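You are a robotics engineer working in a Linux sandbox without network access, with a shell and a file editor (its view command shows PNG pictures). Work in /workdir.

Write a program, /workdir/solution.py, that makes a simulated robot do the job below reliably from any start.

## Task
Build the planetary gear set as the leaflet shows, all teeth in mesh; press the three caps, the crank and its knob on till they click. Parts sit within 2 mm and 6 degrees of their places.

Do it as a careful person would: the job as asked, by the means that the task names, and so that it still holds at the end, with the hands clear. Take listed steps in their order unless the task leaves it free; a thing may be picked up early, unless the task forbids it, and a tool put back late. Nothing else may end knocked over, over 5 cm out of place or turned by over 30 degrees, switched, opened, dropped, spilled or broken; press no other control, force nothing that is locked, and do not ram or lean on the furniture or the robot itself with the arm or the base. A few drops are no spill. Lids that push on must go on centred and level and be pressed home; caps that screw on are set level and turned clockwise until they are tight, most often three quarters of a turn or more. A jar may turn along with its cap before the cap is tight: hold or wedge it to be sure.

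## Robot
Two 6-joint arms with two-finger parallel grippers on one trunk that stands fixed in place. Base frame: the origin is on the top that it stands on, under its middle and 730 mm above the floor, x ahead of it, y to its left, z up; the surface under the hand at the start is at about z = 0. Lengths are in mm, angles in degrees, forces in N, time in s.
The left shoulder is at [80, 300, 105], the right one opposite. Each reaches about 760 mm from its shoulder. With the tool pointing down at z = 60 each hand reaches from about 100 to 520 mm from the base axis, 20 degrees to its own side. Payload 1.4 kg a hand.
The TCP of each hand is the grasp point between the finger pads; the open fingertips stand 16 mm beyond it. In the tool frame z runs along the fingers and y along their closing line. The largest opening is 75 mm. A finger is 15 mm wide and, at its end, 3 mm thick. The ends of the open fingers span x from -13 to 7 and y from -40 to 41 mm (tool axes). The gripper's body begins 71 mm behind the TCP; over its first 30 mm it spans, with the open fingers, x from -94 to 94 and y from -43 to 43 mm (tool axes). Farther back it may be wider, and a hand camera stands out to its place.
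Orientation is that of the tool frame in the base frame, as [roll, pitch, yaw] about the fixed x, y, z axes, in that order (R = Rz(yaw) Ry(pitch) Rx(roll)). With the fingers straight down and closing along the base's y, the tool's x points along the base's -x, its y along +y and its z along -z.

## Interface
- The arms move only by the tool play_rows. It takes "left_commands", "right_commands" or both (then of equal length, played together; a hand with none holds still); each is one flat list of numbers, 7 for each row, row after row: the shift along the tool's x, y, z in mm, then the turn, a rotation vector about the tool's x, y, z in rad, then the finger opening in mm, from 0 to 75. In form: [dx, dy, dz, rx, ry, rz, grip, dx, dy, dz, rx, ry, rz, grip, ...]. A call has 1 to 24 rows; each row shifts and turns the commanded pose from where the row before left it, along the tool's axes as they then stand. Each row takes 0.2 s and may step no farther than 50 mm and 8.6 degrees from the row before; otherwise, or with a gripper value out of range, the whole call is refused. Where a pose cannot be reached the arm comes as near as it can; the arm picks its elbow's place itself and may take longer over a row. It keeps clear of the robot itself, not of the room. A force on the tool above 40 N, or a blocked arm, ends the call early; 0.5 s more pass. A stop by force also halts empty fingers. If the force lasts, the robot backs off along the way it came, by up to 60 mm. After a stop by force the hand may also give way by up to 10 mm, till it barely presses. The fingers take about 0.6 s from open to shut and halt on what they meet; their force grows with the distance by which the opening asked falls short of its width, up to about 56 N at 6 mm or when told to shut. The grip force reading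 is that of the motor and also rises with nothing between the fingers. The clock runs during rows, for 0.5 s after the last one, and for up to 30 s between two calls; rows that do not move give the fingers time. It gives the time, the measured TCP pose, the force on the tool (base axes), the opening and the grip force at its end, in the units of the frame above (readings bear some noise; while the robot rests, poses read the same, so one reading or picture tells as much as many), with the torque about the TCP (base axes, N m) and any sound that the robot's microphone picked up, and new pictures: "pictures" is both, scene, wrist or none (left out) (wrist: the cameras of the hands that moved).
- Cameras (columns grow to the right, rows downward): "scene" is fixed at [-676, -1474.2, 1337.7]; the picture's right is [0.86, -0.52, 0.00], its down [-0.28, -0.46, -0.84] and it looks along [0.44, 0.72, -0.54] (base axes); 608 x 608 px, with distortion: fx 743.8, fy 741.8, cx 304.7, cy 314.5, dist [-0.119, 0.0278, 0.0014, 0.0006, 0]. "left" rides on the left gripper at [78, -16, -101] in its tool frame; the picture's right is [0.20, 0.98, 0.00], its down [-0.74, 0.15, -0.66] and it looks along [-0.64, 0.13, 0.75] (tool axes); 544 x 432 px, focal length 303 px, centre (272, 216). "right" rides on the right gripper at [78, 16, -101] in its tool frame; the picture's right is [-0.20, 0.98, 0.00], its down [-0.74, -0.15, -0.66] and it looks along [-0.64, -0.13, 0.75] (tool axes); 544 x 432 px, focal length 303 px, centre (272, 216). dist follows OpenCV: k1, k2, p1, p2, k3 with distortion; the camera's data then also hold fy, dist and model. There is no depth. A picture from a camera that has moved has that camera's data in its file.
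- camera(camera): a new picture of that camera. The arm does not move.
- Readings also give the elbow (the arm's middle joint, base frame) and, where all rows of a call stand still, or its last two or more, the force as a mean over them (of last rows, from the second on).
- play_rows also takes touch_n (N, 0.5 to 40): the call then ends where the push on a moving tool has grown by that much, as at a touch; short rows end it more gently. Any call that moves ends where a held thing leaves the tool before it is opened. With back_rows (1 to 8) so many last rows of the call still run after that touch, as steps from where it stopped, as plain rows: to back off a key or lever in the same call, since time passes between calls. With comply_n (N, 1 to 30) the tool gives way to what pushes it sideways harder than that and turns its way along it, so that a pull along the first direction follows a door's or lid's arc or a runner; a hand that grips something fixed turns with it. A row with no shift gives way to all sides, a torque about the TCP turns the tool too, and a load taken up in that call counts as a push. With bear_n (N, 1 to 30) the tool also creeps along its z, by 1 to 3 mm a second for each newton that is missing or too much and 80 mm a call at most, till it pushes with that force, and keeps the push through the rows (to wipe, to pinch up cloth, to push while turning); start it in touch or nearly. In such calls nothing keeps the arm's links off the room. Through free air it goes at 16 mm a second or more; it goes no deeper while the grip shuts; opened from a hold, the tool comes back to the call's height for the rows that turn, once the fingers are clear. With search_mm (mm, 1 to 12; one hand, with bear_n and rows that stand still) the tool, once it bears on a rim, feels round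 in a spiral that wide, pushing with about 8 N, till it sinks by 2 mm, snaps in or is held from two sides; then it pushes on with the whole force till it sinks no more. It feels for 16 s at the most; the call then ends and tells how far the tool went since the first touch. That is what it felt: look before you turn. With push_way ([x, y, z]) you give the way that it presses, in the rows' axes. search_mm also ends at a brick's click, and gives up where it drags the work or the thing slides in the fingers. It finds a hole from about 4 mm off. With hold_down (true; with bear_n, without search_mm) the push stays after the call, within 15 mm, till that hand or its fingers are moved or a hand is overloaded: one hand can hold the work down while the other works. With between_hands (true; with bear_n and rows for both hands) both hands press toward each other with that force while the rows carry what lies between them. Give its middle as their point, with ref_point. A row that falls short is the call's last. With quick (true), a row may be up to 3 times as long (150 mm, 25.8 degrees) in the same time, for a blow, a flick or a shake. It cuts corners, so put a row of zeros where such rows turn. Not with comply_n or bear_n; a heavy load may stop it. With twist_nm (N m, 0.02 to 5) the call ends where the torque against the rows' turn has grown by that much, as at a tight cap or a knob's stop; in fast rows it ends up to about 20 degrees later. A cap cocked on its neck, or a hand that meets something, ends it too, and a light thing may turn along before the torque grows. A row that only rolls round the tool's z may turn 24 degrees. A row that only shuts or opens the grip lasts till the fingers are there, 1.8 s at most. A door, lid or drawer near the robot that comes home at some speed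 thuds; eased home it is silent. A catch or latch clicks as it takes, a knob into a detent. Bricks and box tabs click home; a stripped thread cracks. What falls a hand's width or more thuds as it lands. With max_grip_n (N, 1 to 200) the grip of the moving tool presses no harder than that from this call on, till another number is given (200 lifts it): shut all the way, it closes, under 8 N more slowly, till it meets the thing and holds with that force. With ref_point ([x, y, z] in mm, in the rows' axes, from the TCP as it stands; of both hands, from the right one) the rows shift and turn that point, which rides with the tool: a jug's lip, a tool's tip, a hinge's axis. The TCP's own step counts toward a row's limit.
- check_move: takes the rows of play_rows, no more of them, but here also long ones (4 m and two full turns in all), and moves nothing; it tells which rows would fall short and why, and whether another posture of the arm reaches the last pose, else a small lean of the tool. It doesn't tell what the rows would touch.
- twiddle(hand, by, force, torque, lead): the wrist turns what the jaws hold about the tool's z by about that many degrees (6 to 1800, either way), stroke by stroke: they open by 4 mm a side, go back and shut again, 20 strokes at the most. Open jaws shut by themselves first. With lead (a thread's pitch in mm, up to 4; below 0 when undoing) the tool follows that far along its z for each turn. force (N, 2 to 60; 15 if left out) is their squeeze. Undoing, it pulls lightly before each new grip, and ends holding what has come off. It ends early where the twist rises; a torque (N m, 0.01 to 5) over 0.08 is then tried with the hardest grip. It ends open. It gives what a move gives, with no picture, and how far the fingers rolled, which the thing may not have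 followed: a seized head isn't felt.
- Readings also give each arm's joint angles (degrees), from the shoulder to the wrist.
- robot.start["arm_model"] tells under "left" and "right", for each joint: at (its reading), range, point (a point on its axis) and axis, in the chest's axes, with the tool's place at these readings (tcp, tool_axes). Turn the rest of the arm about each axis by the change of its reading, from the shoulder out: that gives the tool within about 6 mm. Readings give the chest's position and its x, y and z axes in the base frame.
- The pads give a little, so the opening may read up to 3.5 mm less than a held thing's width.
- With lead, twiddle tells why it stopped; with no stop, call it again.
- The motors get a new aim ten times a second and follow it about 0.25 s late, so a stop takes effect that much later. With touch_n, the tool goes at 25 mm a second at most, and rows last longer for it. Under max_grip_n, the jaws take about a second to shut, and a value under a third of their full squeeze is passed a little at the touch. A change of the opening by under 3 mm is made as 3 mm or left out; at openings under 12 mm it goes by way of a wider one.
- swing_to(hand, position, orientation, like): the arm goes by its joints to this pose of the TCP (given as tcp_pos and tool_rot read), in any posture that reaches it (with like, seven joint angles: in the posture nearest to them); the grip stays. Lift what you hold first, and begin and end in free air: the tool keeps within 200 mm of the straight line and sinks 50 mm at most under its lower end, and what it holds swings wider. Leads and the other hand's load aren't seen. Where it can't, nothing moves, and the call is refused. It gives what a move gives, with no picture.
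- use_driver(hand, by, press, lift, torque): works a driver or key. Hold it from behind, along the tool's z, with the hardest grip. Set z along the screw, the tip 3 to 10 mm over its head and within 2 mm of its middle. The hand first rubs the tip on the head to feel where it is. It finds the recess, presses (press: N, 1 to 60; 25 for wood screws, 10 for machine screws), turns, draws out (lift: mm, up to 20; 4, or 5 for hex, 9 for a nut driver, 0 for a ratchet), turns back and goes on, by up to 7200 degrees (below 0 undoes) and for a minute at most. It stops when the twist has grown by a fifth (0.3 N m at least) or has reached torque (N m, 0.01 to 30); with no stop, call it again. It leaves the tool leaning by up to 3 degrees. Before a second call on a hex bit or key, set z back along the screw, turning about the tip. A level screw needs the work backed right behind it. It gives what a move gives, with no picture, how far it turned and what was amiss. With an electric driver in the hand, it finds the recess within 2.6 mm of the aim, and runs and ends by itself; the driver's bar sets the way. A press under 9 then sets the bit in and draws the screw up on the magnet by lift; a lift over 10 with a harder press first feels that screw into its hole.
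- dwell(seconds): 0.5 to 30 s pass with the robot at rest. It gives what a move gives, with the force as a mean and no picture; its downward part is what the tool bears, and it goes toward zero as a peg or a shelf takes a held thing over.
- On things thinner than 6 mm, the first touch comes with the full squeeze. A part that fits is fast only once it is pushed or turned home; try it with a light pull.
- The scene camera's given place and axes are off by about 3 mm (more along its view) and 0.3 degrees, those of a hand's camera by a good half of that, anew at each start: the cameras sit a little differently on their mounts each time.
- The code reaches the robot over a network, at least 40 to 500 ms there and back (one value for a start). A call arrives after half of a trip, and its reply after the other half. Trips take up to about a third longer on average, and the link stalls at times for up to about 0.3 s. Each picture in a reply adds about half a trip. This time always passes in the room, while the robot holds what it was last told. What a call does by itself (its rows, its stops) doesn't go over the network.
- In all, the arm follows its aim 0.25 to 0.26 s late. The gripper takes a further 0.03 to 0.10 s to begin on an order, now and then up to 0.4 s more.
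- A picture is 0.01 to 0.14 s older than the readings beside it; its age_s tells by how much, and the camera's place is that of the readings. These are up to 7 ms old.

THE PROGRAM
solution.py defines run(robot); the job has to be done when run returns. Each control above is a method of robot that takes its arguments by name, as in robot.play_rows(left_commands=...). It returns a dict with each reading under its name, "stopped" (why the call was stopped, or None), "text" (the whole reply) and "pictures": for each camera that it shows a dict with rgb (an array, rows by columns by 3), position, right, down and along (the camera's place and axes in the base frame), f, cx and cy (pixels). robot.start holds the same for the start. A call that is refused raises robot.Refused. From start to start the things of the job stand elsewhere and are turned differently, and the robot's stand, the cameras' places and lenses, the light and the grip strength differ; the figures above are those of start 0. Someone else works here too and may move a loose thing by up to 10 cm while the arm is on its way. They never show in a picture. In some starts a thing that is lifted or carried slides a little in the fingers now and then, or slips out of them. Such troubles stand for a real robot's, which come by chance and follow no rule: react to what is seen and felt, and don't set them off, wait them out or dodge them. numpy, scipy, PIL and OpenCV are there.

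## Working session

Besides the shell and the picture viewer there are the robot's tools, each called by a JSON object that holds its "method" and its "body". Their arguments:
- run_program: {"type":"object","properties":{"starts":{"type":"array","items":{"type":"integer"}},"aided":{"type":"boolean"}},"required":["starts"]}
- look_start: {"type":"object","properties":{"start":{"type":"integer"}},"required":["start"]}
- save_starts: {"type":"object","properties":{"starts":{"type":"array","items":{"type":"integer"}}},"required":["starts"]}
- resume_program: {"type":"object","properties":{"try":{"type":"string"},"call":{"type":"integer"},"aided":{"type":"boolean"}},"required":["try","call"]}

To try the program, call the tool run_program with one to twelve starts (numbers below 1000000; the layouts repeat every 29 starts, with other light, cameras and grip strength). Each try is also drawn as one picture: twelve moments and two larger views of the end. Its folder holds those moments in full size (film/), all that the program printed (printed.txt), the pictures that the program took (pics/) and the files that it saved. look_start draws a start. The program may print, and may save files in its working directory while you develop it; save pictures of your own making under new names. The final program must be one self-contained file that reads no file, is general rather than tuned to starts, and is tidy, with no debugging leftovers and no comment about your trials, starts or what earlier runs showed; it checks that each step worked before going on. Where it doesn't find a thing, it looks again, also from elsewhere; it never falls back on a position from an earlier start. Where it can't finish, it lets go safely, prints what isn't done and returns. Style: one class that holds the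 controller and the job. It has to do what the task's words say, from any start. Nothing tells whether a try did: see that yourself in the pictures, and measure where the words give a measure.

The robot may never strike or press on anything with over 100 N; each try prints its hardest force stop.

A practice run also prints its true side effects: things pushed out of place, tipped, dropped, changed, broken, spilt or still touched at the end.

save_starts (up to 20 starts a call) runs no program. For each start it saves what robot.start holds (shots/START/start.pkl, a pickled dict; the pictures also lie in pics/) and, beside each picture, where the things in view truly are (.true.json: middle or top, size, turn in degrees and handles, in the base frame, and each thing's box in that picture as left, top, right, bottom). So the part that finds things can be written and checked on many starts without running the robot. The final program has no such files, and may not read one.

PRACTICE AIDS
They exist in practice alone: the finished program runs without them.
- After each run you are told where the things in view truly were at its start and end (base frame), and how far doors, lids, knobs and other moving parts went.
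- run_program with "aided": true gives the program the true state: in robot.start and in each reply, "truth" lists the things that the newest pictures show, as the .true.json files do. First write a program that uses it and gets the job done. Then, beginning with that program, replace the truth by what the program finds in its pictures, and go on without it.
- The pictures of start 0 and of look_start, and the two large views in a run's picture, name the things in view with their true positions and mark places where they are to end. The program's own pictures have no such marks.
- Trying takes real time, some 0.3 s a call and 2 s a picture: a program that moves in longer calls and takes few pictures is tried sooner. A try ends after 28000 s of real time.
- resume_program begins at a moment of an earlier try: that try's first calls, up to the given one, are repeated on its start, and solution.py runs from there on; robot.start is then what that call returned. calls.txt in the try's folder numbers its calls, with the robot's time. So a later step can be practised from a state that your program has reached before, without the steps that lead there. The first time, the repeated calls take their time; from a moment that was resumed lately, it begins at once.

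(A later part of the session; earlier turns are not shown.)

```bash
cd /workdir && wc -l src/*.py && cat src/a_geo.py src/b_parts.py
```

```text
  140 src/a_geo.py
  160 src/b_parts.py
  316 src/c_vis.py
   83 src/d_arm.py
  262 src/e_job.py
  243 src/f_see.py
  367 src/g_do.py
 1571 total
"""Builds the planetary gear set of the leaflet with a two-armed robot.

The hand cameras find the parts, calibrate the arms and guide every pick and fit: the outline of a
solid model is matched to the edges in the picture. Poses are 4 x 4 matrices; mm, degrees and N.
"""
import math
from itertools import accumulate
from types import SimpleNamespace as Record

import cv2
import numpy as np
from scipy import ndimage
from scipy.spatial.transform import Rotation

# ---------------------------------------------------------------- poses


def turn(vector):
    """The rotation matrix of a rotation vector in degrees."""
    return cv2.Rodrigues(np.radians(np.asarray(vector, float)))[0]


def turn_vector(matrix):
    return Rotation.from_matrix(matrix[:3, :3]).as_rotvec(degrees=True)


def pose(position=(0, 0, 0), rotation=None):
    matrix = np.eye(4)
    matrix[:3, 3] = position
    if rotation is not None:
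        matrix[:3, :3] = rotation
    return matrix


def shift(x=0.0, y=0.0, z=0.0):
    return pose((x, y, z))


def spin(axis, degrees):
    """A turn about the x (0), y (1) or z (2) axis."""
    i, j = (axis + 1) % 3, (axis + 2) % 3
    cos, sin = math.cos(math.radians(degrees)), math.sin(math.radians(degrees))
    matrix = np.eye(4)
    matrix[i, i], matrix[i, j], matrix[j, i], matrix[j, j] = cos, -sin, sin, cos
    return matrix


def inverse(matrix):
    return pose(-matrix[:3, :3].T @ matrix[:3, 3], matrix[:3, :3].T)


def apply(matrix, points):
    return np.asarray(points) @ matrix[:3, :3].T + matrix[:3, 3]


def nudged(matrix, step):
    """The pose shifted by step[:3] and turned about its own origin by step[3:]."""
    return pose(matrix[:3, 3] + step[:3], turn(step[3:6]) @ matrix[:3, :3])


def offset(matrix, reference):
    """The step that nudges the reference pose into this one."""
    return np.r_[matrix[:3, 3] - reference[:3, 3], turn_vector(matrix[:3, :3] @ reference[:3, :3].T)]


def heading(matrix):
    return math.degrees(math.atan2(matrix[1, 0], matrix[0, 0]))


def tilt(matrix):
    return math.degrees(math.acos(np.clip(matrix[2, 2], -1, 1)))


def wrap(angle, period=360.0):
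    return (angle + period / 2) % period - period / 2


def ramp(value, low, high):
    return np.clip((value - low) / (high - low), 0, 1)


def unit(vectors):
    return vectors / (np.linalg.norm(vectors, axis=-1, keepdims=True) + 1e-9)


# ---------------------------------------------------------------- solids


def circle(radius, count=24, x=0.0, y=0.0, start=0.0):
    angles = np.radians(start + np.arange(count) * 360 / count)
    return np.c_[x + radius * np.cos(angles), y + radius * np.sin(angles)]


def box(x0, x1, y0, y1):
    return np.array([[x0, y0], [x1, y0], [x1, y1], [x0, y1]], float)


def repeated(outline, count):
    """An outline repeated all the way round the origin."""
    return np.vstack([np.asarray(outline) @ spin(2, k * 360 / count)[:2, :2].T for k in range(count)])


def mirrored(half):
    """An outline from its half below the x axis."""
    half = np.asarray(half, float)
    return np.vstack([half, half[::-1] * [1, -1]])


def loft(*levels):
    """A body through (outline, z) levels, from the bottom up; outlines run anticlockwise."""
    return np.array([np.c_[outline, np.full(len(outline), z)] for outline, z in levels])


def lathe(*levels, x=0.0, y=0.0):
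    return loft(*[(circle(radius, 24, x, y), z) for radius, z in levels])


def solid(*bodies, spacing=1.5):
    """Faces and edge samples of a solid. A body is a loft, or a list of a loft and its holes."""
    quads, facing, lids, edges = [], [], [], []
    for body in bodies:
        walls = [body] if isinstance(body, np.ndarray) else [body[0]] + [hole[:, ::-1] for hole in body[1:]]
        lids += [[wall[end] for wall in walls] for end in (0, -1)]
        for wall in walls:
            beside = np.roll(wall, -1, axis=1)
            normals = unit(np.cross(beside[1:] - wall[:-1], wall[1:] - beside[:-1]))
            quads.append(np.stack([wall[:-1], beside[:-1], beside[1:], wall[1:]], 2).reshape(-1, 4, 3))
            facing.append(normals.reshape(-1, 3))
            up = np.broadcast_to([0, 0, 1.0], normals[:1].shape)
            stack = np.concatenate([-up, normals, up])
            edges.append(np.stack([wall, beside, stack[:-1], stack[1:]], 2).reshape(-1, 4, 3))
            edges.append(np.stack([wall[:-1], wall[1:], normals, np.roll(normals, 1, axis=1)], 2).reshape(-1, 4, 3))
    edges = np.concatenate(edges)
    counts = np.maximum(1, np.round(np.linalg.norm(edges[:, 1] - edges[:, 0], axis=1) / spacing)).astype(int)
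    share = np.concatenate([(np.arange(count) + 0.5) / count for count in counts])
    start, end, left, right = np.repeat(edges, counts, axis=0).transpose(1, 0, 2)
    return Record(quads=np.concatenate(quads), facing=np.concatenate(facing), lids=lids,
                  points=start + share[:, None] * (end - start), along=unit(end - start), left=left, right=right)


# ---------------------------------------------------------------- the parts
# A part's origin is the middle of its foot, on its main axis; gears have a tooth along x.

PINS = circle(30, 3)
PLATE, GEAR_HEIGHT, CRANK_REACH = 8.0, 10.5, 38.0
DOWN = np.diag([-1.0, 1, -1, 1])


def tool_at(x, y, z, yaw, pitch):
    """A tool pose: the fingers point down, or ahead by the pitch; ahead is away from the hand's camera."""
    return shift(x, y, z) @ spin(2, yaw) @ spin(1, -pitch) @ DOWN


def toothed(flank, count):
    """A gear's wall; its teeth have this flank and are thinned toward both faces."""
    levels = ((0.65, 0), (1, 1), (1, GEAR_HEIGHT - 1), (0.65, GEAR_HEIGHT))
    return loft(*[(repeated(mirrored(np.array(flank) * [1, width]), count), z) for width, z in levels])


def prism(outline, height):
    return loft((outline, 0), (outline, height))


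def square(half):
    return box(-half, half, -half, half)


def discs(places, radius, top):
    """Upright posts that fill a part: x, y, the radius of the hollow's middle, half the width, the top."""
    return [(x, y, 0, radius, top) for x, y in places]


def grips(copies, centres, yaws, pitches, depths):
    """The tool poses that hold a part, as an array of symmetric copies by variants."""
    variants = [tool_at(*centre, yaw, pitch) @ shift((15 - depth) / 3, 0, -depth)
                for centre in centres for yaw in yaws for pitch in pitches for depth in depths]
    return np.array([spin(2, 360 * k / copies) @ np.array(variants) for k in range(copies)])


def thumbs(opening, *spots):
    """An opening, and the tool poses that set the lowest corner of the fingertips on one of these spots."""
    return opening, np.array([[tool_at(*spot, yaw, pitch) @ shift(-4.5 * np.sign(pitch), 0, -15)
                               for yaw in range(0, 360, 15) for pitch in (-25, -15, -8, 8, 15, 25, 35)]
                              for spot in spots])


def lying(radius, length):
    return shift(-length / 2, 0, radius) @ spin(1, 90)


def kind_of_part(name, colour, bodies, period, posts, twins=(), detail=(), rests=(np.eye(4),), **handling):
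    """What is known of a kind of part.

    period is the turn after which its outline repeats (0: round). twins are poses that have the same
    outline and differ only in the detail. rests are the ways it can lie on the table. Of the handling,
    width is what the fingers hold; entry and release are the heights over its seat at which it starts
    to fit and at which it is let go; a part that clicks is pressed home.
    """
    shape = solid(*bodies)
    return Record(name=name, colour=colour, shape=shape, period=period, posts=np.array(posts, float),
                  twins=[np.eye(4), *twins], detail=solid(*detail, spacing=0.7) if detail else None, rests=rests,
                  middle=(shape.points.min(axis=0) + shape.points.max(axis=0)) / 2 * ([0, 0, 1] if period < 360 else 1),
                  **handling)


def make_kinds():
    leans = range(-30, 51, 5)
    teeth = toothed([(12.5, -2.15), (15, -1.7), (17, -0.75)], 12)
    pins = [lathe((3.5, PLATE), (3.5, 33.5), (2.1, 36), x=x, y=y) for x, y in PINS]
    lugs = [loft(*[(box(inner, 61, -4, 4) @ spin(2, angle)[:2, :2].T, z) for inner, z in ((56.6, PLATE), (58.6, 13))])
            for angle in range(0, 360, 60)]
    key = loft((square(4), 33.5), (square(4), 39), (square(2.8), 41))
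    spoke = mirrored([(11.3, -8), (33, -8), (36.5, -6.3), (38, -2.8)])
    spider = repeated(np.vstack([spoke, circle(13.9, 24)[3:6]]), 3)
    bores = [lathe((8.1, 0), (8.1, 7.6))] + [lathe((3.8, 0), (3.8, 7.6), x=x, y=y) for x, y in PINS]
    lever = mirrored([(0, -7), (42, -7), (45, -5.6), (46.2, -2.8)])
    return (
        kind_of_part("base", "grey", [prism(circle(70, 6), PLATE), *pins, *lugs], 60,
                     discs([(0, 0)], 68, PLATE) + discs(PINS, 3.5, 36) + discs([(0, 0)], 3.5, 30)
                     + discs(circle(58.8, 6), 4.5, 13), twins=[spin(2, 60)], detail=pins),
        kind_of_part("ring gear", "blue",
                     [[prism(circle(56, 72), GEAR_HEIGHT), toothed([(47.6, -2.1), (43.4, -0.95)], 36)]], 10,
                     [(0, 0, 49.7, 6.3, GEAR_HEIGHT)], width=12.8, entry=5, release=0.3, clicks=False,
                     thumbs=thumbs(0, (51.5, 0, GEAR_HEIGHT)),
                     grips=spin(2, 5) @ grips(36, [(49.6, 0, 7)], (90, -90), leans, (11,))),
        kind_of_part("planet gear", "yellow",
                     [[teeth, lathe((3.75, 0), (3.75, GEAR_HEIGHT))],
                      [lathe((7, 10), (7, 12)), lathe((3.75, 10), (3.75, 12))]], 30,
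                     discs([(0, 0)], 17, GEAR_HEIGHT) + discs([(0, 0)], 7, 12), width=33.2, entry=28, release=7.5,
                     clicks=False, thumbs=thumbs(17, (0, 0, GEAR_HEIGHT)), grips=grips(12, [(0, 0, 7.5)], (15,), leans, (12,))),
        kind_of_part("sun gear", "red", [teeth, lathe((7.3, 10), (7.3, 32.8), (6.6, 33.5)), key], 30,
                     discs([(0, 0)], 17, GEAR_HEIGHT) + discs([(0, 0)], 7.3, 33.5) + discs([(0, 0)], 5.6, 41),
                     twins=[spin(2, 30), spin(2, 60)], detail=[key], width=14.6, entry=22, release=0.5, clicks=False,
                     thumbs=thumbs(0, (0, 0, 41)), grips=grips(12, [(0, 0, 25)], (0, 15), leans, (7,))),
        kind_of_part("planet carrier", "white", [[prism(spider, 7.6), *bores]], 120,
                     discs([(0, 0)], 13.9, 7.6) + discs(np.vstack([PINS, PINS * 0.65]), 8, 7.6), width=16, entry=21.5,
                     release=1, clicks=False, thumbs=thumbs(20, (0, 0, 7.6)),
                     grips=grips(3, [(24, 0, 5.2), (29, 0, 5.2)], (0, 180), leans, (12,))),
        kind_of_part("pin cap", "black", [lathe((6.5, 0), (7, 0.5), (7, 10.2), (5.3, 11.9))], 0,
                     discs([(0, 0)], 7, 12), width=14, entry=6.3, release=0, clicks=True,
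                     thumbs=thumbs(0, (0, 0, 11.9)), grips=grips(24, [(0, 0, 7.5)], (0,), leans, (10.5,))),
        kind_of_part("crank", "orange",
                     [lathe((10, 0), (10, 10.8), (9.4, 11.4)), prism(lever, 9),
                      lathe((2.9, 9), (2.9, 16.3), (1.9, 18), x=CRANK_REACH)], 360,
                     discs([(0, 0)], 10, 11.4) + discs([(x, 0) for x in (12, 21, 30, 39)], 7, 9)
                     + discs([(CRANK_REACH, 0)], 3, 18), width=20, entry=7.5, release=0, clicks=True,
                     thumbs=thumbs(0, (0, 0, 11.4)), grips=grips(1, [(0, 0, 7)], (-10, 0, 10, 170, 180, 190), leans, (11,))),
        kind_of_part("crank knob", "green", [lathe((6.1, 0), (7.5, 1.4), (7.5, 18.6), (6.1, 20))], 0,
                     discs([(0, 0)], 7.5, 20), twins=[shift(z=20) @ spin(1, 180)],
                     detail=[lathe((6.9, 0), (7.5, 0.6), (7.5, 17.7), (5.2, 20))], rests=(lying(7.5, 20), np.eye(4)),
                     width=15, entry=9, release=0, clicks=True,
                     thumbs=thumbs(0, (0, 0, 20)), grips=grips(24, [(0, 0, 12)], (0,), range(-90, 91, 5), (11,))))


BASE, RING, PLANET, SUN, CARRIER, CAP, CRANK, KNOB = KINDS = make_kinds()
STEPS = [RING, PLANET, PLANET, PLANET, SUN, CARRIER, CAP, CAP, CAP, CRANK, KNOB]


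def posts_of(kind, place):
    """The posts that fill a part at this pose; one that is not upright gets a row along its axis."""
    if tilt(place) < 10:
        posts = kind.posts.copy()
        posts[:, :2] = apply(place, posts[:, :3] * [1, 1, 0])[:, :2]
        return posts + [0, 0, 0, 0, place[2, 3]]
    radius = np.hypot(*(kind.shape.points - kind.middle)[:, :2].T).max()
    axis = apply(place, kind.middle + np.outer([-0.5, 0, 0.5], [0, 0, kind.middle[2]]))
    return np.array(discs(axis[:, :2], radius, apply(place, kind.shape.points)[:, 2].max()))


def nearest_copy(kind, place, reference, twins=False):
    """Of the poses that look the same as this one, the one that is turned least from the reference."""
    period = kind.period * (1 if twins or not kind.period else len(kind.twins))
    options = []
    for twin in kind.twins if twins and not kind.period else [np.eye(4)]:
        between = inverse(place @ twin) @ reference
        angle = math.degrees(math.atan2(between[1, 0] - between[0, 1], between[0, 0] + between[1, 1]))
        options.append(place @ twin @ spin(2, angle - wrap(angle, period) if period else angle))
    return max(options, key=lambda option: np.trace(option[:3, :3].T @ reference[:3, :3]))


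def at_rest(kind, place):
    """The nearest pose in which a part lies flat on the table."""
    axis = place[:3, 2]
    if abs(axis[2]) > 0.7:
        level = spin(2, heading(place)) @ spin(0, 180 * (axis[2] < 0))
    else:
        level = spin(2, math.degrees(math.atan2(axis[1], axis[0]))) @ spin(1, 90)
    x, y, _ = apply(place, kind.middle) - apply(level, kind.middle)
    return shift(x, y, -apply(level, kind.shape.points)[:, 2].min()) @ level


def copies(kind, place):
    """All poses in which a part does the same as in this one."""
    return np.array([place @ spin(2, 360 * k / len(kind.grips)) for k in range(len(kind.grips))])


def middle_of(part):
    return apply(part.pose, part.kind.middle)
```

```bash
cd /workdir && cat src/c_vis.py src/d_arm.py
```

```text
# ---------------------------------------------------------------- pictures


def camera_pose(picture):
    left, _, right = np.linalg.svd(np.array([picture["right"], picture["down"], picture["along"]]).T)
    return pose(picture["position"], left @ right)


def develop(picture):
    """A view from a hand's picture. The gripper's grey rail gives the white balance."""
    rgb, focal = picture["rgb"], np.array([picture["f"], picture.get("fy", picture["f"])])
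    centre = np.array([picture["cx"], picture["cy"]]) - 0.5
    if "dist" in picture:
        rgb = cv2.undistort(rgb, np.vstack([np.c_[np.diag(focal), centre], [0, 0, 1]]), np.array(picture["dist"]))
    white = np.median(rgb[398:428, 180:360].reshape(-1, 3), axis=0) + 1
    return Record(image=(rgb * (white.mean() / white)).astype(np.float32), grey=float(np.median(rgb[:200])) + 1,
                  maps={}, focal=focal, centre=centre)


def backdrop(view):
    """The picture with all small things taken out: the colour of the table around each pixel."""
    if "backdrop" not in view.maps:
        size = view.image.shape[1::-1]
        small = cv2.resize(view.image, None, fx=0.25, fy=0.25, interpolation=cv2.INTER_AREA)
        hidden = cv2.resize(view.hidden, small.shape[1::-1], interpolation=cv2.INTER_AREA) > 0
        small = small[tuple(ndimage.distance_transform_edt(hidden, return_distances=False, return_indices=True))]
        window = 2 * int(np.clip(7.5 * view.focal[0] / view.pose[2, 3], 7, 18)) + 1
        view.maps["backdrop"] = cv2.resize(cv2.medianBlur(np.clip(small, 0, 255).astype(np.uint8), window),
                                           size).astype(np.float32)
    return view.maps["backdrop"]


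def likeness(view, colour):
    """For each pixel, from 0 to 1, how much it looks like the named colour, also under glare."""
    if colour not in view.maps:
        image, table = cv2.GaussianBlur(view.image, (0, 0), 0.7), backdrop(view)
        red, green, blue = cv2.split(image)
        top = np.maximum(np.maximum(red, green), blue) + 8
        low = np.minimum(np.minimum(red, green), blue)
        light = (red + green + blue) / 3 / view.grey
        neutral = ramp(np.maximum(np.maximum(red - blue, (green - red) * 0.9), (blue - red) * 0.7) / top, 0.3, 0.1)

        def orange():
            warmth, behind = (shades @ np.float32([0.5, 0.5, -1]) for shades in (image, table))
            hue = (red - green) / np.maximum(red - blue, 5)
            plain = ramp((red - blue) / top, 0.62, 0.78)
            standing_out = ramp((warmth - 1.15 * np.maximum(behind, 0)) / top, 0.02, 0.11)
            return (np.maximum(plain, standing_out * ramp((red - blue) / top, 0.25, 0.4))
                    * ramp(hue, 0.26, 0.38) * ramp(hue, 0.95, 0.85))

        def black():
            hue = table - table.mean(axis=2, keepdims=True)
            strength = np.linalg.norm(hue, axis=2) + 1e-3
            brightest = table.max(axis=2) + 8
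            darkness = np.take_along_axis(image, table.argmax(axis=2)[..., None], 2)[..., 0] / brightest
            tinted = np.sum(image * hue, axis=2) / strength / top / (strength / brightest + 0.06)
            own = ramp((top - 8 - low) / (top + 12), 0.5, 0.35)
            return np.maximum(ramp(darkness, 0.88, 0.62) * ramp(tinted, 0.75, 0.35), ramp(light, 0.4, 0.2)) * own

        rules = {
            "yellow": lambda: ramp((np.minimum(red, green) - blue) / top, 0.26, 0.5),
            "red": lambda: ramp(np.minimum(red - 2 * green + blue, red - blue) / top, 0.25, 0.5),
            "blue": lambda: ramp((blue - np.maximum(green, red)) / top, 0.17, 0.36),
            "green": lambda: ramp((green - np.maximum(red, blue)) / top, 0.24, 0.42),
            "orange": orange,
            "grey": lambda: neutral * ramp(light, 0.1, 0.25),
            "white": lambda: neutral * (0.6 * ramp(light, 0.35, 0.7) + 0.4 * ramp(light, 1.1, 1.7)),
            "black": black,
            "finger": lambda: ramp(light, 1.15, 0.55) * ramp((top - 8 - low) / (top + 12), 0.3, 0.14),
            "mat": lambda: ramp(np.minimum((green - red) / 2, green - blue) / top, 0.0, 0.1),
            "wood": lambda: ramp(np.minimum(red - green, red - blue) / top, 0.06, 0.16),
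        }
        view.maps[colour] = rules[colour]().astype(np.float32)
    return view.maps[colour]


def pixels(view, points):
    """Where points, given in the camera's own axes, show in its picture."""
    return points[..., :2] / np.maximum(points[..., 2:], 5.0) * view.focal + view.centre


def project(view, points):
    return pixels(view, apply(inverse(view.pose), points))


def ground_point(view, pixel, height):
    """Where the line of sight through a pixel comes down to that height."""
    ray = view.pose[:3, :3] @ np.r_[(pixel - view.centre) / view.focal, 1]
    return view.pose[:3, 3] + ray * (height - view.pose[2, 3]) / min(ray[2], -0.02)


def sample(image, places, outside=0.0):
    places = np.asarray(places, np.float32)
    if places.ndim == 2:
        return sample(image, places[:, None], outside)[:, 0]
    return cv2.remap(image, places[..., 0], places[..., 1], cv2.INTER_LINEAR, borderValue=outside)


def cover(view, shape, place):
    """The mask of the pixels that a solid covers."""
    mask = np.zeros(view.image.shape[:2], np.uint8)
    local = inverse(view.pose) @ place
    front = np.sum((inverse(local)[:3, 3] - shape.quads[:, 0]) * shape.facing, axis=1) > 0

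    def corners(points):
        return np.round(np.clip(pixels(view, apply(local, points)), -2000, 2000) * 16).astype(np.int32)

    for quad in corners(shape.quads[front]):
        cv2.fillConvexPoly(mask, quad, 1, shift=4)
    for lid in shape.lids:
        cv2.fillPoly(mask, [corners(loop) for loop in lid], 1, shift=4)
    return mask


def grown(mask, size):
    return cv2.dilate(mask, np.ones((size, size), np.uint8)).astype(np.float32)


def outline(view, shape, place, hidden):
    """The visible outline of a solid: its points (own axes), their pixels and outward normals."""
    local = inverse(view.pose) @ place
    sight = inverse(local)[:3, 3] - shape.points
    rim = np.sum(sight * shape.left, axis=1) * np.sum(sight * shape.right, axis=1) < 0
    points = shape.points[rim]
    spots = pixels(view, apply(local, points))
    along = unit(pixels(view, apply(local, points + 0.1 * shape.along[rim])) - spots)
    normals = np.c_[along[:, 1], -along[:, 0]]
    outward = pixels(view, apply(local, points + 0.1 * (shape.left + shape.right)[rim])) - spots
    normals *= np.where(np.sum(normals * outward, axis=1) < 0, -1, 1)[:, None]
    mask = cover(view, shape, place).astype(np.float32)
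    keep = sample(mask, spots + 2.0 * normals) < 0.3
    for step in (-2.5, 2.5):
        keep &= sample(hidden, spots + step * normals, 1.0) < 0.1
    return points[keep], spots[keep], normals[keep]


def find_edges(view, colour, spots, normals, reach, hidden):
    """Along each normal: how far off the colour's edge lies, in pixels, and how far to trust that."""
    steps = np.arange(-reach - 1.5, reach + 1.6, 0.5)
    lines = spots[:, None] + steps[None, :, None] * normals[:, None]
    profile = sample(likeness(view, colour), lines)
    drop = (profile[:, :-6] - profile[:, 6:]) * (sample(hidden, lines[:, 3:-3], 1.0) < 0.1)
    steps = steps[3:-3]
    best = np.argmax(drop * (1 - 0.5 * (steps / reach) ** 2), axis=1)
    weights = np.maximum(drop, 0) * (np.abs(steps - steps[best, None]) <= 1.5)
    found = weights @ steps / (weights.sum(axis=1) + 1e-6)
    return found, ramp(drop[np.arange(len(best)), best], 0.1, 0.4)


def refine_edges(view, spots, normals, found):
    """Moves each edge to where the pixels are half way between the colours on its two sides."""
    steps = np.linspace(-2.2, 2.2, 11)
    for _ in range(2):
        lines = spots[:, None] + (found[:, None] + steps)[..., None] * normals[:, None]
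        shades = sample(view.image, lines)
        shades = shades - shades[:, -1:]
        span = shades[:, 0]
        span = span - 0.7 * span.mean(axis=1, keepdims=True)
        share = np.einsum("nsc,nc->ns", shades, span)
        share = np.clip(share / (share[:, :1] + 1e-6), -0.2, 1.2)
        found = found + np.clip((share.sum(axis=1) - 5.5) * 0.44, -0.8, 0.8)
    return found


def member(kind, hidden, seat=np.eye(4), play=(0.01, 0.01), home=None):
    """One solid of a group. It may stand off its home by the first play and be turned by the second."""
    return Record(kind=kind, hidden=hidden, seat=seat, play=np.array(play)[[0, 0, 1]],
                  home=seat[:2, 3] if home is None else home, twist=0.0, share=0.0, count=0)


def edge_equations(view, one, place, reach):
    """How far off the picture's edges lie from a member's outline, and how its pose and play move them."""
    own = place @ one.seat
    points, spots, normals = outline(view, one.kind.shape, own, one.hidden)
    if len(points) < 6:
        return None
    found, trust = find_edges(view, one.kind.colour, spots, normals, reach, one.hidden)
    if reach <= 2:
        found = refine_edges(view, spots, normals, found)
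    world, camera = apply(own, points), inverse(view.pose)
    local, pull = apply(camera, world), view.focal * normals
    gradient = np.c_[pull, -np.sum(pull * local[:, :2], axis=1) / local[:, 2]] / local[:, 2:] @ camera[:3, :3]
    whole = np.c_[gradient, np.radians(np.cross(world - place[:3, 3], gradient))]
    play = np.c_[gradient @ place[:3, :2], np.radians(np.cross(world - own[:3, 3], gradient)) @ own[:3, 2]]
    return whole, np.c_[play, np.ones(len(points))], found, trust


def match(view, members, place, slack, reaches=(6, 4, 2.5, 2, 2), axes=np.eye(3), expected=None):
    """Fits the pose of a group of solids to the edges in the picture.

    slack is the spread of the pose about the expected one: three shifts and three turns, along the
    given axes. Each member has four more unknowns: its play, and a blur that widens its outline.
    The result holds the pose, the share of the outline that agrees with it, and what the picture
    alone tells of the pose: its information matrix and the pull that is left.
    """
    expected = place if expected is None else expected
    frame, size = np.kron(np.eye(2), axes), 6 + 4 * len(members)
    prior = np.diag(np.concatenate([np.zeros(6)] + [np.r_[one.play, 0.12] ** -2.0 for one in members]))
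    bound = np.pad(frame @ np.diag(1 / np.square(slack)) @ frame.T, (0, size - 6))
    for reach in reaches:
        rows = []
        for index, one in enumerate(members):
            equations = edge_equations(view, one, place, reach)
            if equations is not None:
                whole, own, found, trust = equations
                rows.append(np.c_[whole, np.pad(own, ((0, 0), (4 * index, size - 10 - 4 * index))), found, trust,
                                  trust * min(1.0, 40 / len(found)), np.full(len(found), index)])
        if not rows:
            return None
        slopes, (found, trust, worth, owner) = np.vstack(rows)[:, :size], np.vstack(rows)[:, size:].T
        strayed = np.concatenate([offset(place, expected)] + [np.r_[one.seat[:2, 3] - one.home, one.twist, 0]
                                                              for one in members])
        noise, step = max(0.3, reach / 7), np.zeros(size)
        for softness in (4, 3, 2, 1.5, 1.5):
            weights = worth / noise ** 2 / (1 + ((found - slopes @ step) / (softness * noise)) ** 2) ** 2
            normal, right = slopes.T * weights @ slopes + prior, slopes.T * weights @ found - prior @ strayed
            step = np.linalg.solve(normal + bound, right - bound @ strayed)
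        place = nudged(place, step)
        for one, (x, y, twist, _) in zip(members, step[6:].reshape(-1, 4)):
            one.seat, one.twist = shift(x, y) @ one.seat @ spin(2, twist), one.twist + twist
    agrees = (np.abs(found - slopes @ step) < 1.0) & (trust > 0.3)
    for index, one in enumerate(members):
        one.count = int(agrees[owner == index].sum())
        one.share = one.count / max(1, np.sum(owner == index))
    left, carry = right - normal @ step, np.linalg.solve(normal[6:, 6:], normal[6:, :6]).T
    return Record(pose=place, share=agrees.mean(), count=int(agrees.sum()), pull=left[:6] - carry @ left[6:],
                  information=normal[:6, :6] - carry @ normal[6:, :6])


def overlap(view, kind, place, hidden):
    """How well a part's mask and its colour coincide."""
    mask = cover(view, kind.shape, place)
    coloured, free = likeness(view, kind.colour) > 0.4, hidden < 0.5
    inside, around = (mask > 0) & free, (grown(mask, 9) > 0) & free
    return (inside & coloured).sum() / max(1, (inside | around & coloured).sum())


def on_table(view, kind, place):
    """How much of what surrounds a part in the picture is green mat or bare wood."""
    mask = cover(view, kind.shape, place)
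    around = (grown(mask, 19) > grown(mask, 7)) & (view.hidden < 0.5)
    return np.maximum(likeness(view, "mat"), likeness(view, "wood"))[around].sum() / max(1, around.sum())


def shows(view, kind, place):
    """How much of a part would show in the picture."""
    return np.mean(sample(view.hidden, project(view, apply(place, kind.shape.points[::5])), 1.0) < 0.5)


def guesses(view, kind, blob):
    """The poses on the table that explain a blob best."""
    area = blob.sum()
    centre = np.array(cv2.mean(np.argwhere(blob)[:, None, ::-1].astype(np.float32))[:2])
    scored = []
    for rest in kind.rests:
        middle = apply(rest, kind.middle)
        period = kind.period if tilt(rest) < 1 else 360
        for yaw in np.arange(0, period, min(15, period / 4)) if period else [0]:
            spot = ground_point(view, centre, middle[2])
            for _ in range(2):
                place = shift(*spot[:2]) @ spin(2, yaw) @ shift(*-middle[:2]) @ rest
                mask = cover(view, kind.shape, place) * (view.hidden < 0.5)
                moments = cv2.moments(mask)
                if not 0.45 < area / max(1, moments["m00"]) < 1.6:
                    break
                shown = np.array([moments["m10"], moments["m01"]]) / moments["m00"]
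                spot = spot + ground_point(view, centre, middle[2]) - ground_point(view, shown, middle[2])
            else:
                common = np.count_nonzero(mask & blob)
                scored.append((common / (area + moments["m00"] - common), place))
    scored.sort(key=lambda pair: -pair[0])
    return [place for score, place in scored[:3] if score > max(0.4, scored[0][0] - 0.1)]


def best_match(view, kind, starts, slack, reaches=(10, 6, 4, 2.5, 2, 2)):
    """The best fit of a single part from several starting poses, or None if none is convincing."""
    fits = []
    for start in starts:
        fit = match(view, [member(kind, view.hidden)], start, slack, reaches)
        if fit and fit.count >= 10 and fit.share > 0.55 and shows(view, kind, fit.pose) > 0.4:
            common = overlap(view, kind, fit.pose, view.hidden)
            fit.score = fit.share * common
            if common > 0.6:
                fits.append(fit)
            if fit.score > 0.8:
                break
    return max(fits, key=lambda fit: fit.score, default=None)


def detect(view, kind, slack):
    """Fits of all parts of a kind that lie on the table in this view."""
    mask = ((likeness(view, kind.colour) > 0.4) & (view.hidden < 0.5)).astype(np.uint8)
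    count, labels, stats, centres = cv2.connectedComponentsWithStats(
        cv2.morphologyEx(mask, cv2.MORPH_OPEN, np.ones((3, 3), np.uint8)))
    size, fits = np.ptp(kind.shape.points, axis=0).max(), []
    for label in range(1, count):
        distance = np.linalg.norm(ground_point(view, centres[label], 5) - view.pose[:3, 3])
        span = stats[label, 2:4].max() * distance / view.focal[0]
        if stats[label, 4] >= 25 and distance < 620 and 0.5 < span / size < 2.6:
            fits.append(best_match(view, kind, guesses(view, kind, labels == label), slack))
    return [fit for fit in fits if fit]


def twin_evidence(view, kind, place, hidden):
    """For each twin of a pose, how strongly the picture shows edges where its detail would have them."""
    scale = view.focal[0] / np.linalg.norm(place[:3, 3] - view.pose[:3, 3])
    evidence = []
    for twin in kind.twins:
        _, spots, normals = outline(view, kind.detail, place @ twin, hidden)
        if len(spots) < 15:
            return np.zeros(len(kind.twins))
        inner, outer = sample(view.image, spots - normals), sample(view.image, spots + normals)
        evidence.append(np.mean(np.sqrt(np.abs(inner - outer).sum(axis=1) / ((inner + outer).sum(axis=1) + 30))))
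    return (evidence - np.mean(evidence)) * scale ** 2


# ---------------------------------------------------------------- the arms

SIDES = {"left": 1, "right": -1}
LOWEST = np.array([-148, -88, 24, -88, 2, -118.0])
HIGHEST = np.array([173, 118, 175, 88, 178, 118.0])
STIFFNESS = np.array([80, 80, 80, 10, 10, 10]) * 1000 * np.pi / 180  # N mm per degree
WRIST = np.array([-44, 0, -166.3])
# What the readings miss: six joint offsets, four joints' sag in degrees per N m, a shift of the arm.
ERROR_SPREAD = np.array([2, 2, 2, 2, 2, 2, 0.1, 0.15, 0.6, 0.4, 2, 2, 3])
# A finger's sections: z, back, front and thickness, in the tool's axes.
FINGER = np.array([(-71, -60, 9, 24), (-44.5, -47, 7.7, 19.3), (-13, -26.8, 7, 6.9), (8, -11.8, 6.8, 3.5),
                   (12.2, -7, 7.5, 2), (15, -4.7, 5.2, 1.7)])


def chain(side, joints):
    """The joints' places and axes, and the tool's pose."""
    links = [shift(60, 300 * side, 105) @ spin(2, -side * joints[0]), shift(20) @ spin(1, joints[1]),
             shift(z=264) @ spin(1, joints[2] - 90), shift(245, 0, 60) @ spin(1, joints[3] - 90),
             shift(z=-74) @ spin(0, side * (joints[4] - 90)), spin(2, side * joints[5])]
    frames = np.array(list(accumulate(links, np.matmul)))
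    axes = frames[np.arange(6), :3, [2, 1, 1, 1, 0, 2]] * np.array([-side, 1, 1, 1, side, side])[:, None]
    return frames[:, :3, 3], axes, frames[5] @ pose(WRIST) @ DOWN


def joints_for(side, tools):
    """The joint angles for one tool pose or many; NaN where the arm is too short."""
    x, y, z = np.moveaxis(tools[..., :3, 3] + tools[..., :3, :3] @ WRIST - [60, 300 * side, 105], -1, 0)
    bearing = np.arctan2(y, x)
    cos, sin = np.cos(bearing)[..., None], np.sin(bearing)[..., None]
    link = tools[..., :3, :3] * [-1, 1, -1]
    ahead, across = cos * link[..., 0, :] + sin * link[..., 1, :], cos * link[..., 1, :] - sin * link[..., 0, :]
    pitch = np.arctan2(ahead[..., 2], link[..., 2, 2])
    out, up = np.hypot(x, y) - 20 + 74 * np.sin(pitch), z + 74 * np.cos(pitch)
    forearm = math.hypot(245, 60)
    bend = (out ** 2 + up ** 2 - 264 ** 2 - forearm ** 2) / (2 * 264 * forearm)
    bend = np.arccos(np.where(np.abs(bend) <= 1, bend, np.nan))
    shoulder = np.arctan2(out, up) - np.arctan2(forearm * np.sin(bend), 264 + forearm * np.cos(bend))
    elbow = bend + math.atan2(60, 245)
    return np.degrees(np.stack([-side * bearing, shoulder, elbow, pitch + np.pi - shoulder - elbow,
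                                np.pi / 2 - side * np.arcsin(np.clip(across[..., 2], -1, 1)),
                                side * np.arctan2(across[..., 0], across[..., 1])], -1))


def bending(side, joints):
    """How the first ten of an arm's errors turn its joints in this posture."""
    places, axes, tool = chain(side, joints)
    centres = np.vstack([(places[1:4] + places[2:5]) / 2, places[4], apply(tool, [-35, 0, -100])])
    weights = np.array([1.47, 0.98, 0.47, 0.4, 0.9])[:, None] * [0, 0, -9.81e-3]
    torques = [np.cross(centres[j - 1:] - places[j], weights[j - 1:]).sum(axis=0) @ axes[j] for j in range(1, 5)]
    return np.c_[np.eye(6), np.eye(6)[:, 1:5] * torques]


def fingers(opening):
    return solid(*[loft(*[(box(back, front, *sorted([way * opening / 2, way * (opening / 2 + thick)])), z)
                          for z, back, front, thick in FINGER]) for way in (1, -1)], spacing=2)


def finger_balls(narrow, wide):
    """Balls (x, y, z, radius) on the skin of the room that the fingers take between two openings."""
    balls = []
    for z in (15.3, 12, 8, 2, -5, -13, -24, -36, -50):
        back, front, thick = (np.interp(z, FINGER[:, 0], FINGER[:, k]) for k in (1, 2, 3))
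        balls += [(x, way * y, z, 0 if z > -10 else 2) for x in np.linspace(back, front, 3 if z > 10 else 4)
                  for y in (narrow / 2, wide / 2 + thick) for way in (1, -1)]
    return np.array(balls)


def body_balls(side):
    """Balls that fill the gripper's body, its camera and the wrist."""
    rail = [(x, y, -83, 13) for x in (-82, -45, -5) for y in (-45, 0, 45)]
    return np.array(rail + [(-44, 0, -115, 45), (-44, 0, -166, 48), (87, -18 * side, -112, 24),
                            (45, -10 * side, -115, 18)], float)


def distances(points, posts):
    """How far each point is from the nearest post; below zero inside one."""
    x, y, z = np.moveaxis(points[..., None].astype(np.float32), -2, 0)
    posts = posts.astype(np.float32)
    beside = np.abs(np.hypot(x - posts[:, 0], y - posts[:, 1]) - posts[:, 2]) - posts[:, 3]
    above = z - posts[:, 4]
    return np.where(np.minimum(beside, above) > 0, np.hypot(beside, above), np.maximum(beside, above)).min(axis=-1)
```

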